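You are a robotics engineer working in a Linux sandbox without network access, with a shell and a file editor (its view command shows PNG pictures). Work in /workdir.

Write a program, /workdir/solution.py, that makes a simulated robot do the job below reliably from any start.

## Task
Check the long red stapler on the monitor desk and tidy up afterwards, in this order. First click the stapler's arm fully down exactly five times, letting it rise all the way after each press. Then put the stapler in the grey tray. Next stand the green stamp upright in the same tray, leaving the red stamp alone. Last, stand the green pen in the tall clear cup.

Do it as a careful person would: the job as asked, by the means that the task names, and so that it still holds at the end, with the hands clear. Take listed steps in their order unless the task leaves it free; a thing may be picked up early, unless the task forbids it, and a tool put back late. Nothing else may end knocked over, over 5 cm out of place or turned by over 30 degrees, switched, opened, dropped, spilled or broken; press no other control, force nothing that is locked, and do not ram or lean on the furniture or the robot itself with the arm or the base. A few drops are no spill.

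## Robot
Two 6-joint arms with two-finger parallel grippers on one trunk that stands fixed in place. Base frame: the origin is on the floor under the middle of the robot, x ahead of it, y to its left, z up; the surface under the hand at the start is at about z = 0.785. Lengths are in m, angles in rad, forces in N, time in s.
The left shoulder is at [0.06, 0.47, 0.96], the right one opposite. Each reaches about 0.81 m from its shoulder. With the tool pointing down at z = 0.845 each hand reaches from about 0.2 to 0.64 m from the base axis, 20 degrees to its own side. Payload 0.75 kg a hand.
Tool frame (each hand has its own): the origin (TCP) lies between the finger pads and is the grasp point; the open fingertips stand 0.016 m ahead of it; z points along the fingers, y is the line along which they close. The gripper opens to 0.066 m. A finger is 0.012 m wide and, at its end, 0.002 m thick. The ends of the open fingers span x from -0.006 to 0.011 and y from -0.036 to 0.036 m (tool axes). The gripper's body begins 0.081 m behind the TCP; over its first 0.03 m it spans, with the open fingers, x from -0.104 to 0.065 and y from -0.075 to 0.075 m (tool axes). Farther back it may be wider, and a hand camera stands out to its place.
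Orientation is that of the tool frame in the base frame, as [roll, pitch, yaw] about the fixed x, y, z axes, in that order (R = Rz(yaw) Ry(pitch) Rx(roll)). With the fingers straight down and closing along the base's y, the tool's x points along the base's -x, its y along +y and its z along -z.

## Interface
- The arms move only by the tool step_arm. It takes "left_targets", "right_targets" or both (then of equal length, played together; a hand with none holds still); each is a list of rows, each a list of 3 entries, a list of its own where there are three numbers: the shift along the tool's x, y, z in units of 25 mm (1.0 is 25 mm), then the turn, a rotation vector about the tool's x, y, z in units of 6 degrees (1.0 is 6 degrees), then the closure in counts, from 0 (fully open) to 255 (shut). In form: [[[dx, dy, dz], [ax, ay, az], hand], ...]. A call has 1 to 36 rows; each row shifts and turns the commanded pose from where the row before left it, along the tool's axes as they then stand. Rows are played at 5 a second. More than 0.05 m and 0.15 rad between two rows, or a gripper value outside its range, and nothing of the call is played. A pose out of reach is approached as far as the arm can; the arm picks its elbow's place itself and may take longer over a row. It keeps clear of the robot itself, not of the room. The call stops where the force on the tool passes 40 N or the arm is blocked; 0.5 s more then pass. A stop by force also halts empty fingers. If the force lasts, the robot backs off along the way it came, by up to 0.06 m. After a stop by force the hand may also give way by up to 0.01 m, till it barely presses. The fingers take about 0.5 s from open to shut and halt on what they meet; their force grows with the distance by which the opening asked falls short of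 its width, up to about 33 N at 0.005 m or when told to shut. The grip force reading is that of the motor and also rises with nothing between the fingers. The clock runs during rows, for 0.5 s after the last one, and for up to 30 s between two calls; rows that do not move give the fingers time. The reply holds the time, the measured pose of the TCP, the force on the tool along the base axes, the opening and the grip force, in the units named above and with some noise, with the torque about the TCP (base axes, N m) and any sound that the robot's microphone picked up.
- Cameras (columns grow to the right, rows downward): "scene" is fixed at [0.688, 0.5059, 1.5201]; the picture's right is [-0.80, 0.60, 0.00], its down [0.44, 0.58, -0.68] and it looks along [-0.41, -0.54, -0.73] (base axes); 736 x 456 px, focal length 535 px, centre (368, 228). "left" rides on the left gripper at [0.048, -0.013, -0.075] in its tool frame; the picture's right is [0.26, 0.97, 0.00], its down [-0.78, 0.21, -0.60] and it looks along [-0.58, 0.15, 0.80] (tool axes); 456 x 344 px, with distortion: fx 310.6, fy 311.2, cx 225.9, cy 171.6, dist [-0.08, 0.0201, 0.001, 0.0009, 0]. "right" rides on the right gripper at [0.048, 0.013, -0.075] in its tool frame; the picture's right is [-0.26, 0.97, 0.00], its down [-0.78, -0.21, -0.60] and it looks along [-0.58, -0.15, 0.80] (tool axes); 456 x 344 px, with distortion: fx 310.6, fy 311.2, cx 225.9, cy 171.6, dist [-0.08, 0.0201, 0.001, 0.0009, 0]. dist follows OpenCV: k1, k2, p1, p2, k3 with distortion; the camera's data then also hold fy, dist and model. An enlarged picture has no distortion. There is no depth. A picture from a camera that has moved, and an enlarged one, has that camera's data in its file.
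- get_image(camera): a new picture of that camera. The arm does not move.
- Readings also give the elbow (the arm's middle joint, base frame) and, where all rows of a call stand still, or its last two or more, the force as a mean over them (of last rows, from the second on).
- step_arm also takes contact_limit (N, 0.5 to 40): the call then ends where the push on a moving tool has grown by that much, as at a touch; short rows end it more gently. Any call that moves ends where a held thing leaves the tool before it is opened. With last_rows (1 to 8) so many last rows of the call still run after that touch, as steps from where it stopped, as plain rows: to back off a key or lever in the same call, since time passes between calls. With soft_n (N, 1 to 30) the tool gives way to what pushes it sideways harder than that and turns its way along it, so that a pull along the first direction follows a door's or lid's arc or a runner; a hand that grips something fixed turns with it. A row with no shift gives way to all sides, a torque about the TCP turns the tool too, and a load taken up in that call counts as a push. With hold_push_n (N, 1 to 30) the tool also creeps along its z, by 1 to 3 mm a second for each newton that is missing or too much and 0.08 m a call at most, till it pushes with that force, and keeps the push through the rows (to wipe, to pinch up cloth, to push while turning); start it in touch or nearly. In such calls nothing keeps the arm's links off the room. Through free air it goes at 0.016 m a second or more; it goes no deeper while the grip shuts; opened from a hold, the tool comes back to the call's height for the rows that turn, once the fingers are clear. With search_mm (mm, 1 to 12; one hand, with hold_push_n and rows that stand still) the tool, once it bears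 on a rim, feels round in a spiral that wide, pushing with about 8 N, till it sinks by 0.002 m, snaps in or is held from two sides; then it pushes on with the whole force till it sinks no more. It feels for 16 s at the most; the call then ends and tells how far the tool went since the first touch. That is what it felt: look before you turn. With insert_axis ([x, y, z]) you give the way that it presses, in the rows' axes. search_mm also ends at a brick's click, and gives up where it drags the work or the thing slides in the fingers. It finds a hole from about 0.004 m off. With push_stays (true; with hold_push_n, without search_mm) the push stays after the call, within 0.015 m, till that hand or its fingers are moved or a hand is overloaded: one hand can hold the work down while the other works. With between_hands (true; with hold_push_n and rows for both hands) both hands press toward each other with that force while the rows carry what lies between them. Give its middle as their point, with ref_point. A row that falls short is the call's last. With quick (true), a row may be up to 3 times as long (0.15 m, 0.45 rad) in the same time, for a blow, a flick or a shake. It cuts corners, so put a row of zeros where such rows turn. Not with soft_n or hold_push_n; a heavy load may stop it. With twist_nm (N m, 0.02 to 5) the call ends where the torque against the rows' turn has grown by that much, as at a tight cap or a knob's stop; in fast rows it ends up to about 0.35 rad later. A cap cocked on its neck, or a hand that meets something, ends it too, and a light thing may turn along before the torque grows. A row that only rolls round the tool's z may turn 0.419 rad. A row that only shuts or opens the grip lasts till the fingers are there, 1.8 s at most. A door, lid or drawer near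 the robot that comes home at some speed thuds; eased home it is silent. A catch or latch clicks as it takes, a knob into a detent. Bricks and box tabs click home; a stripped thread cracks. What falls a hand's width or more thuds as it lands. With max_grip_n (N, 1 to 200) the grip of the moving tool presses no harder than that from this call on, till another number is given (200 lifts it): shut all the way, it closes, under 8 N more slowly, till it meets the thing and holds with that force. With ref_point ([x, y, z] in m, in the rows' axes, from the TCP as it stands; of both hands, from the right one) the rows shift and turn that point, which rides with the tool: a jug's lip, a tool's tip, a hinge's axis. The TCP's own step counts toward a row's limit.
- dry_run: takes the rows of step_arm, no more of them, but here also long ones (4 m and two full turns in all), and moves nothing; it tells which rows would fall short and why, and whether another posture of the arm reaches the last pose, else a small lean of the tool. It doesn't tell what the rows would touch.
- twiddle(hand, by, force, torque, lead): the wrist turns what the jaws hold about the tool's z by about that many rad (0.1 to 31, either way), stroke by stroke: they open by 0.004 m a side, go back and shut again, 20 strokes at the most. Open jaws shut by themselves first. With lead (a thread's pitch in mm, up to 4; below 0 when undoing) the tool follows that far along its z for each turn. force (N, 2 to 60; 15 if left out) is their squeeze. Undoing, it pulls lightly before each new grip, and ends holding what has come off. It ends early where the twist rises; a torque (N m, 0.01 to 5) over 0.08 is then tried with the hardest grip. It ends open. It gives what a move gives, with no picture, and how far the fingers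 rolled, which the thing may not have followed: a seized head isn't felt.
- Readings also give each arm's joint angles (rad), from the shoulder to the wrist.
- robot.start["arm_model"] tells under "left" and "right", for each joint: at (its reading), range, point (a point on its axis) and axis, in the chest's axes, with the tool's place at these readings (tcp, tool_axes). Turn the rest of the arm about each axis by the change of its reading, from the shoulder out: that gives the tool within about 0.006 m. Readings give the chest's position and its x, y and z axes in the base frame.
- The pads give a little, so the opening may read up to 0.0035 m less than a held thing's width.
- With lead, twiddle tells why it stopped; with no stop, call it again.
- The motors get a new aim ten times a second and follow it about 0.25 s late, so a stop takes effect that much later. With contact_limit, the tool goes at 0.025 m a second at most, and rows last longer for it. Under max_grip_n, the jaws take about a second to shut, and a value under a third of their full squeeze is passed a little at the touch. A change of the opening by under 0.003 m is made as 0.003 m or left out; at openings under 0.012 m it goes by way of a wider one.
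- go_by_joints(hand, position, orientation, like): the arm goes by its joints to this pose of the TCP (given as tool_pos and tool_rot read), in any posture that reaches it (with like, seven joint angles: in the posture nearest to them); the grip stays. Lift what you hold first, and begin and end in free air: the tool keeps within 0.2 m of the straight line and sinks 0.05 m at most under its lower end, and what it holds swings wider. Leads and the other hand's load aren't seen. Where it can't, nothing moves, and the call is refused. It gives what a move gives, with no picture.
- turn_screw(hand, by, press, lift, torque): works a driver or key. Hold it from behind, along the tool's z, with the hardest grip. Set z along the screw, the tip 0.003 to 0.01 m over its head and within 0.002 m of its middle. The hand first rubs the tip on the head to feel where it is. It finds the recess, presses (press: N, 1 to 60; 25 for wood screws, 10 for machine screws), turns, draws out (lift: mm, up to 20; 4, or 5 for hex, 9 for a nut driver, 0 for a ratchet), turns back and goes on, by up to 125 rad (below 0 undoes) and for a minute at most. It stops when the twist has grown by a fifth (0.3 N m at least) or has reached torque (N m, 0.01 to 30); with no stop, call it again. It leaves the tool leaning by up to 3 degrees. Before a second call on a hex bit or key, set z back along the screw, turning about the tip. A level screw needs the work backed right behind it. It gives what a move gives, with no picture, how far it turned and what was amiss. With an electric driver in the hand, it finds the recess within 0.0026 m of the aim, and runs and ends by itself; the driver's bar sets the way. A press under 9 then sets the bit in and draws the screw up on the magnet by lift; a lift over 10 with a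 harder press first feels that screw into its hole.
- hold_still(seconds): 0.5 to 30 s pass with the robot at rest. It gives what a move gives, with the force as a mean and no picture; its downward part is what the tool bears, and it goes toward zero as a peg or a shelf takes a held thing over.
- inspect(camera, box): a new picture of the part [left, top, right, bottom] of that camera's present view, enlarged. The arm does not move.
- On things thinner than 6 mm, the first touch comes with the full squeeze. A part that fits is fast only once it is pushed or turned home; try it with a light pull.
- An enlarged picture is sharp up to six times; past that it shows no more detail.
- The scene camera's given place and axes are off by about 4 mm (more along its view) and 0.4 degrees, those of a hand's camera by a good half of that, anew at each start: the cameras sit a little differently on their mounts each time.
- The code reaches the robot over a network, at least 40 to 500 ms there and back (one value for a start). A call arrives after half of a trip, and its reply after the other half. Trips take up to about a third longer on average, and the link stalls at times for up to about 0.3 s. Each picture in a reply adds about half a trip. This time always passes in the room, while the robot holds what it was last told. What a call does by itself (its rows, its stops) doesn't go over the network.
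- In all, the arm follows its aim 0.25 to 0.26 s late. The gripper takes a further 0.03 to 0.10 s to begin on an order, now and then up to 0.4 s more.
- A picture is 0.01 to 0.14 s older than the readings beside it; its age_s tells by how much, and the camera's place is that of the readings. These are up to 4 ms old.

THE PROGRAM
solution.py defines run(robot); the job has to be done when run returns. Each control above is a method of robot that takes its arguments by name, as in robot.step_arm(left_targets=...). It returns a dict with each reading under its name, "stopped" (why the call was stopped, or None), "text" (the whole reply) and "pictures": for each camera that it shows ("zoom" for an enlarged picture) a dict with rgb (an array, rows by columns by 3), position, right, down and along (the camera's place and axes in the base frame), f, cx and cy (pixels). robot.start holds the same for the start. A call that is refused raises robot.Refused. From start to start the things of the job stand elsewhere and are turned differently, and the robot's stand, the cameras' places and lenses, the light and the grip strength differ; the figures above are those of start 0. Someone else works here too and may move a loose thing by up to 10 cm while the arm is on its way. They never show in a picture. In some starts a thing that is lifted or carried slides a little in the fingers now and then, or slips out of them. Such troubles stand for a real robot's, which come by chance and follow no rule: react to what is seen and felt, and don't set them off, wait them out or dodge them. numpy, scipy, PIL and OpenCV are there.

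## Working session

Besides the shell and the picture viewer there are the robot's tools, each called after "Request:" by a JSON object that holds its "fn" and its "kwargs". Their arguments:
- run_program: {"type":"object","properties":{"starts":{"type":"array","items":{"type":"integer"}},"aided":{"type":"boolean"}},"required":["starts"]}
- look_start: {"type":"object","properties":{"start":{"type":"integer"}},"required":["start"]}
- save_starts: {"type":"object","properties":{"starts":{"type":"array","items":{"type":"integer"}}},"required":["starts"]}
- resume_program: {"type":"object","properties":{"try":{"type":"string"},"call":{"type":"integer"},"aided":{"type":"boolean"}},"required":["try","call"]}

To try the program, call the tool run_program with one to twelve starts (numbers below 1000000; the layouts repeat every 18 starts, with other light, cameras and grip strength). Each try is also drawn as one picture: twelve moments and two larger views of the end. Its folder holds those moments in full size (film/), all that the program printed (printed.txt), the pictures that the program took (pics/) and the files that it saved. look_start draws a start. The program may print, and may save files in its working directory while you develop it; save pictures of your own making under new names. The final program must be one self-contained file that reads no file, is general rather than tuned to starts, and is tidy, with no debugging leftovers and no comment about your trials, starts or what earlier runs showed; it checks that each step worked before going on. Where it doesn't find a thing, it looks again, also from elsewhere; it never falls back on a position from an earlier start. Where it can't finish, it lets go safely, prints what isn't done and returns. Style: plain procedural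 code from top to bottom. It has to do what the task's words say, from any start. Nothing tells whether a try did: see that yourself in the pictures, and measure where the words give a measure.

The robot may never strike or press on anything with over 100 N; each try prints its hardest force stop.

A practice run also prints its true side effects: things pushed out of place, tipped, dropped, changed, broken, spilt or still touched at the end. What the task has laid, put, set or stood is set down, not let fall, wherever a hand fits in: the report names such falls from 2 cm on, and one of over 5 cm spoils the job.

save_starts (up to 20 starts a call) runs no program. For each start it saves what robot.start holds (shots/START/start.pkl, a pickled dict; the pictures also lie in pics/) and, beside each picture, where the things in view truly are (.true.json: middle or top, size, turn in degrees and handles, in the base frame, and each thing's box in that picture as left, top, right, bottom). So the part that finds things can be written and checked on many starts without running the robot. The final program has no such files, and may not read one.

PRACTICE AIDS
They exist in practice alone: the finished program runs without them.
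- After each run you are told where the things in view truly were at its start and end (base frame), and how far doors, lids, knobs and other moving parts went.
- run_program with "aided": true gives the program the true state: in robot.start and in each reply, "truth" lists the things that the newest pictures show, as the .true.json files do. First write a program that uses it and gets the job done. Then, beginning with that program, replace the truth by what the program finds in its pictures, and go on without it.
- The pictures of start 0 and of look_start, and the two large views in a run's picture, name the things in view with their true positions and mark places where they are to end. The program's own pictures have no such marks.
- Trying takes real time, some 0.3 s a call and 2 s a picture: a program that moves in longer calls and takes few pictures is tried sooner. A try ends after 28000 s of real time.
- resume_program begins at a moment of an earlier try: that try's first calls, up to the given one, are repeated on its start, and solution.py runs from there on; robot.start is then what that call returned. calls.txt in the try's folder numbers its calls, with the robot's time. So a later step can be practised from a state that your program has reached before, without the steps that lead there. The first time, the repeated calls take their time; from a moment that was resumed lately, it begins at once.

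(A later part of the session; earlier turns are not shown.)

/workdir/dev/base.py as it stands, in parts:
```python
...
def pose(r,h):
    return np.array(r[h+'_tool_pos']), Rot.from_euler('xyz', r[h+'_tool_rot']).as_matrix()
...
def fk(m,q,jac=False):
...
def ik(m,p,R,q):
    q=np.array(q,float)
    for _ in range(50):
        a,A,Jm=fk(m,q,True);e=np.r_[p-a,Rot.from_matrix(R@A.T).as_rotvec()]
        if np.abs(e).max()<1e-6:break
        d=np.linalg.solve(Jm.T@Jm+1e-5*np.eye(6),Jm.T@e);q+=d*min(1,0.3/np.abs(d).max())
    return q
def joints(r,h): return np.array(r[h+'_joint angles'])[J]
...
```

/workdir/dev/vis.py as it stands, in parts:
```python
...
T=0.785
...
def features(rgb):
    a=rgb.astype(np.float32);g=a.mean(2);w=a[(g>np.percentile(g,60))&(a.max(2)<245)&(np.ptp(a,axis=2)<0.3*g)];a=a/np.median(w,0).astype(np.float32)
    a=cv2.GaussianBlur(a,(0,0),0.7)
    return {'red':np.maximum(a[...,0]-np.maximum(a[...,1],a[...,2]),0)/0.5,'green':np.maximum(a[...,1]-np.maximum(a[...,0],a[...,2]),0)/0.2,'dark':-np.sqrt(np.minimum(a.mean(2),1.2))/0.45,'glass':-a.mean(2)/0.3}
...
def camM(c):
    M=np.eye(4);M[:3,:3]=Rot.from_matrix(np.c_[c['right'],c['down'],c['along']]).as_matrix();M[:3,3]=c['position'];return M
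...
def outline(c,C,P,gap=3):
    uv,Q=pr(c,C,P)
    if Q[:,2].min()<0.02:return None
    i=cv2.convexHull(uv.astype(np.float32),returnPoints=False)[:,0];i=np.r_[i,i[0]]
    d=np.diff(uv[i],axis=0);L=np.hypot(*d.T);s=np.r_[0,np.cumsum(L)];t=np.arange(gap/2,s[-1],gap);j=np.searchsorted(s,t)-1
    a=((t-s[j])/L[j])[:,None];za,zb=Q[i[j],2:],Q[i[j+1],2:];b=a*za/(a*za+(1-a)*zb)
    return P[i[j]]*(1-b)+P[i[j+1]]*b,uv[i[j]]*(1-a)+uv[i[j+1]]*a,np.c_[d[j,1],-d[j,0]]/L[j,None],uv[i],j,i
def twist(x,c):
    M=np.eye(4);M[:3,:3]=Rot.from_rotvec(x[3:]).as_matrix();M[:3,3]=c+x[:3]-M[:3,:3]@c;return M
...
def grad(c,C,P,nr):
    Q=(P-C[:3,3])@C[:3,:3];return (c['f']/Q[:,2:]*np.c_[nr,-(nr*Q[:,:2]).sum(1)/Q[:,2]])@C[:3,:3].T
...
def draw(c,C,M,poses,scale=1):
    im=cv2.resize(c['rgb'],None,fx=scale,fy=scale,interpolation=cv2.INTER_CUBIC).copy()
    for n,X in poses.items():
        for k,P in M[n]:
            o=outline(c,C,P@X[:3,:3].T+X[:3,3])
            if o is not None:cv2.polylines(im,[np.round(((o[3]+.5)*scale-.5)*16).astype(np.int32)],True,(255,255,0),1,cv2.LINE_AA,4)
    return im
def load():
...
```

View /workdir/dev/s.png

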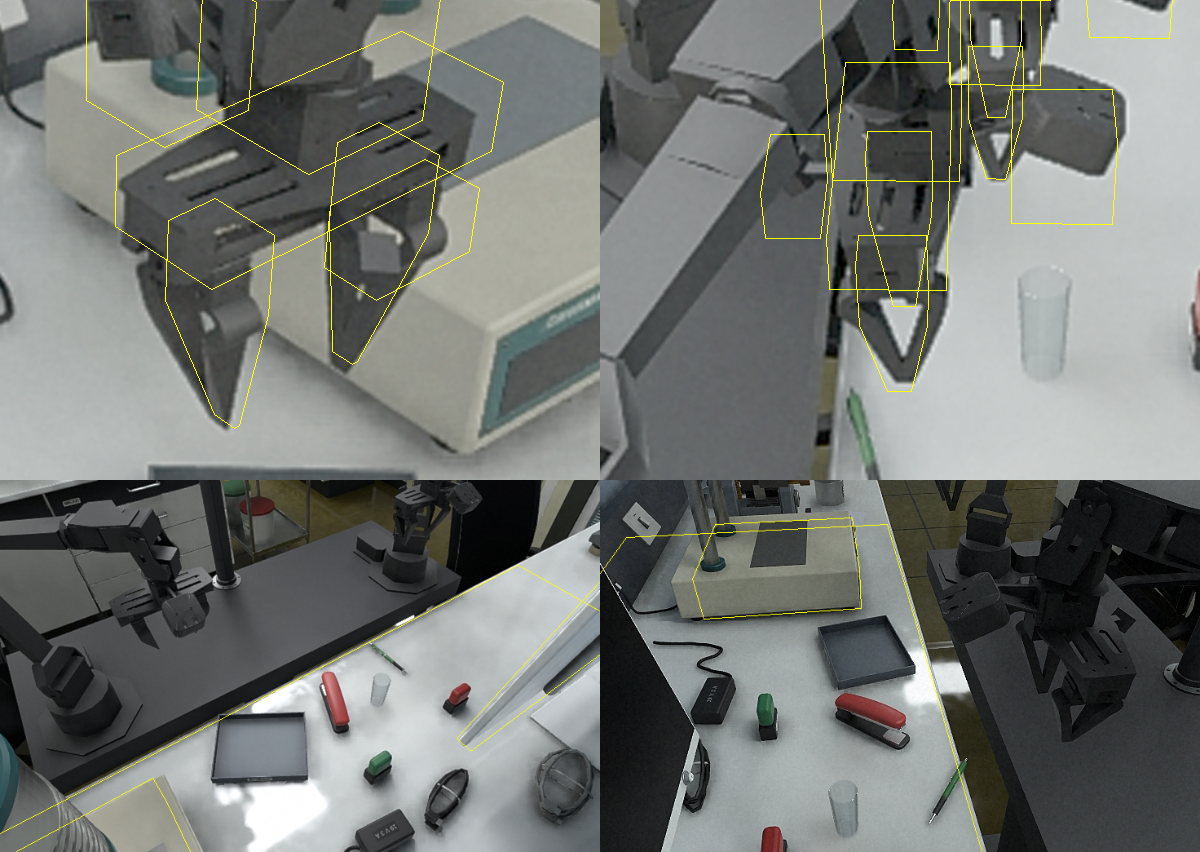

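```bash
cd /workdir
cat > dev/t6.py <<'EOF'
from vis import *
from scipy.optimize import least_squares
D=load();res=pickle.load(open('dev/camfit2.pkl','rb'));data=[]
for s,(st,out,poses) in D.items():
    for h in ['left','right']:
        m=st['arm_model'][h];A=[];prev=None
        for i,o in enumerate(out):
            if o[0]!=h:continue
            q=joints(o[2],h);p,R,Jm=fk(m,q,True);cmd=o[2]['cmd'];qc=ik(m,*cmd,q);sg=np.zeros(6)
            if prev is not None:
                w=Rot.from_matrix(cmd[1].T@prev[1]).as_rotvec();sg=np.clip(np.degrees(qc-ik(m,cmd[0]+0.25*(prev[0]-cmd[0]),cmd[1]@Rot.from_rotvec(.25*w).as_matrix(),qc)),-1,1)
            prev=cmd
            if (s,i) not in res:continue
            com=R@[-0.025,0,-0.11];tau=-(Jm[2]+np.cross(Jm[3:].T,com)[:,2])/0.1
            Z=np.zeros((3,3));x,cov,_,_=res[s,i]
            A.append((np.c_[Jm,np.block([[R,Z],[Z,R]]),np.eye(6)[:,:3]],Jm*tau,Jm*sg,x,np.linalg.inv(np.linalg.cholesky(cov+np.diag([.0005**2]*3+[.0015**2]*3)))))
        data.append(A)
for use in [(0,0),(1,0),(0,1),(1,1)]:
    n=len(data);rows=[];b=[];R=[]
    for k,A in enumerate(data):
        for a,t,sg,x,W in A:
            r=np.zeros((6,15*n+12));r[:,15*k:15*k+15]=a;r[:,-12:-6]=t*use[0];r[:,-6:]=sg*use[1];rows.append(W@r);b.append(W@x);R.append((r,x))
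    sig=np.r_[np.tile(np.r_[[.05]*6,[.003]*3,[.005]*3,[.003]*3],n),[.01]*12]
    z=np.linalg.lstsq(np.vstack(rows+[np.diag(1/sig)]),np.concatenate(b+[0*sig]),rcond=None)[0];e=np.array([x-r@z for r,x in R])
    print(use,'res',np.round(np.median(abs(e),0)*1.5*[1e3,1e3,1e3,57.3,57.3,57.3],2),'sag deg/0.1m',np.round(np.degrees(z[-12:-6]),2),'backlash',np.round(np.degrees(z[-6:]),2))
Z=z[:-12].reshape(n,15)*np.r_[[57.3]*6,[1e3]*3,[57.3]*3,[1e3]*3];print('mean',np.round(Z.mean(0),1),'\nsd',np.round(Z.std(0),1))
# finger outline
obs=[]
for s in range(18):
    d=pickle.load(open(f'shots/{s}/start.pkl','rb'))
    for h in['left','right']:
        c=d['pictures'][h];K=np.array([[c['f'],0,c['cx']],[0,c['fy'],c['cy']],[0,0,1]]);K2=K.copy();K2[1,1]=K[0,0]
        c=dict(c,rgb=cv2.undistort(c['rgb'],K,c['dist'],None,K2));Tm=np.eye(4);Tm[:3,3],Tm[:3,:3]=pose(d,h)
        obs.append((h,c,np.linalg.inv(Tm)@camM(c),features(c['rgb'])))
print(np.round(obs[0][2],4),np.round(obs[3][2],4))
V=np.array([[-3.5,33,16],[9,33,16],[-3.5,35,16],[9,35,16],[-24,33,-30],[29,33,-30],[2.5,55,-30]])*1e-3;V0=V.copy();xs=np.zeros((len(obs),3))
for reach in [30,20,12,8,5,3,3]:
    nV=V.size;Hs=np.diag(np.r_[np.tile([1/.002**2,1/.0003**2,1/.0003**2],4),np.tile([1/.01**2,1/.003**2,1/.0001**2],3),np.full(xs.size,1/.0015**2)]);b=-Hs@np.r_[(V-V0).ravel(),xs.ravel()];es=[]
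    for k,(h,c,C,F) in enumerate(obs):
        C=twist(np.r_[xs[k],0,0,0],np.zeros(3))@C
        for sg in(1,-1):
            W=V*[1,sg,1];o=outline(c,C,W,2);P,uv,nr,_,j,i=o;ok=(P[:,2]>-0.012)&(uv>reach+4).all(1)&(uv<np.array([452,340])-reach).all(1);P,uv,nr,j=P[ok],uv[ok],nr[ok],j[ok]
            off=np.arange(-reach-2,reach+2.01,0.5);g=(uv[:,None]+nr[:,None]*off[:,None]).astype(np.float32);p=cv2.remap(F['dark'],g[...,0],g[...,1],1,borderMode=1);d=p[:,:-6]-p[:,6:];o2=off[3:-3];bb=d.argmax(1);st=d.max(1)
            w=np.maximum(d-0.5*st[:,None],0)*(np.abs(o2-o2[bb][:,None])<=2);e=(w*o2).sum(1)/(w.sum(1)+1e-9)+0.3;w=(st>0.3)/(1+(e/(reach/4))**2)/5
            g=grad(c,C,P,nr);a=np.linalg.norm(P-W[i[j]],axis=1)/np.linalg.norm(W[i[j+1]]-W[i[j]],axis=1);Jm=np.zeros((len(g),len(b)))
            for r in range(len(g)):Jm[r,3*i[j[r]]:3*i[j[r]]+3]+=g[r]*[1,sg,1]*(1-a[r]);Jm[r,3*i[j[r]+1]:3*i[j[r]+1]+3]+=g[r]*[1,sg,1]*a[r]
            Jm[:,nV+3*k:nV+3*k+3]=-g;Hs+=Jm.T@(Jm*w[:,None]);b+=Jm.T@(w*e);es.append(e[st>0.3])
    d=np.linalg.solve(Hs,b);V+=d[:nV].reshape(-1,3);xs+=d[nV:].reshape(-1,3)
print(np.round(V*1e3,1).tolist(),np.median(abs(np.concatenate(es))),xs.std(0)*1e3,xs.mean(0)*1e3)
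ims=[]
c=json=None
import json
c={a:np.array(b) for a,b in json.load(open('runs/003_start2/pics/030_right.json')).items()};K=np.array([[c['f'],0,c['cx']],[0,c['fy'],c['cy']],[0,0,1]]);c['rgb']=cv2.undistort(cv2.imread('runs/003_start2/pics/030_right.png')[:,:,::-1],K,c['dist'])
for c,C,w in [(obs[4][1],twist(np.r_[xs[4],0,0,0],np.zeros(3))@obs[4][2],0),(obs[5][1],twist(np.r_[xs[5],0,0,0],np.zeros(3))@obs[5][2],0),(c,twist(np.r_[xs[5],0,0,0],np.zeros(3))@obs[5][2],.033)]:
    W=V-[0,w,0];ims.append(draw(c,C,{'f':[('dark',W),('dark',W*[1,-1,1])]},{'f':np.eye(4)}))
cv2.imwrite('dev/s.png',np.hstack(ims)[:,:,::-1])
EOF
python3 dev/t6.py
```

```text
(0, 0) res [1.06 0.79 0.95 0.18 0.28 0.15] sag deg/0.1m [-0. -0. -0. -0. -0. -0.] backlash [-0. -0. -0. -0. -0. -0.]
(1, 0) res [1.08 0.81 0.95 0.19 0.29 0.13] sag deg/0.1m [-0.   -0.02  0.07  0.07 -0.21  0.32] backlash [-0. -0. -0.  0. -0. -0.]
(0, 1) res [1.11 0.82 0.94 0.18 0.29 0.14] sag deg/0.1m [-0.  0.  0. -0. -0.  0.] backlash [ 0.   -0.02 -0.01  0.01  0.    0.02]
(1, 1) res [1.11 0.82 0.96 0.18 0.3  0.13] sag deg/0.1m [-0.   -0.01  0.06  0.09 -0.23  0.23] backlash [ 0.01 -0.01 -0.01  0.01 -0.01  0.01]
mean [ 0.1  0.1 -0.4  0.  -0.3 -0.2 -0.6 -0.  -0.  -0.1 -0.   0.  -1.1 -0.7 -0.8] 
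sd [0.8 0.2 0.4 2.6 1.4 2.  1.8 1.3 2.1 0.2 0.1 0.  3.9 3.  1.4]
[[ 0.2568 -0.7764 -0.5756  0.0481]
 [ 0.9665  0.2061  0.1532 -0.0118]
 [-0.0004 -0.5956  0.8033 -0.0751]
 [ 0.      0.      0.      1.    ]] [[-0.2582 -0.776  -0.5754  0.0479]
 [ 0.9661 -0.2073 -0.1539  0.0124]
 [ 0.0002 -0.5957  0.8032 -0.0744]
 [ 0.      0.      0.      1.    ]]
[[-1.0, 32.9, 15.9], [8.8, 33.0, 16.0], [-3.5, 35.0, 16.0], [8.6, 35.1, 16.0], [-16.7, 37.0, -30.0], [20.7, 43.4, -30.0], [17.8, 54.7, -30.0]] 0.23244867758994242 [1.8568 1.5128 2.1324] [-0.0391 -0.1089  0.0856]
```

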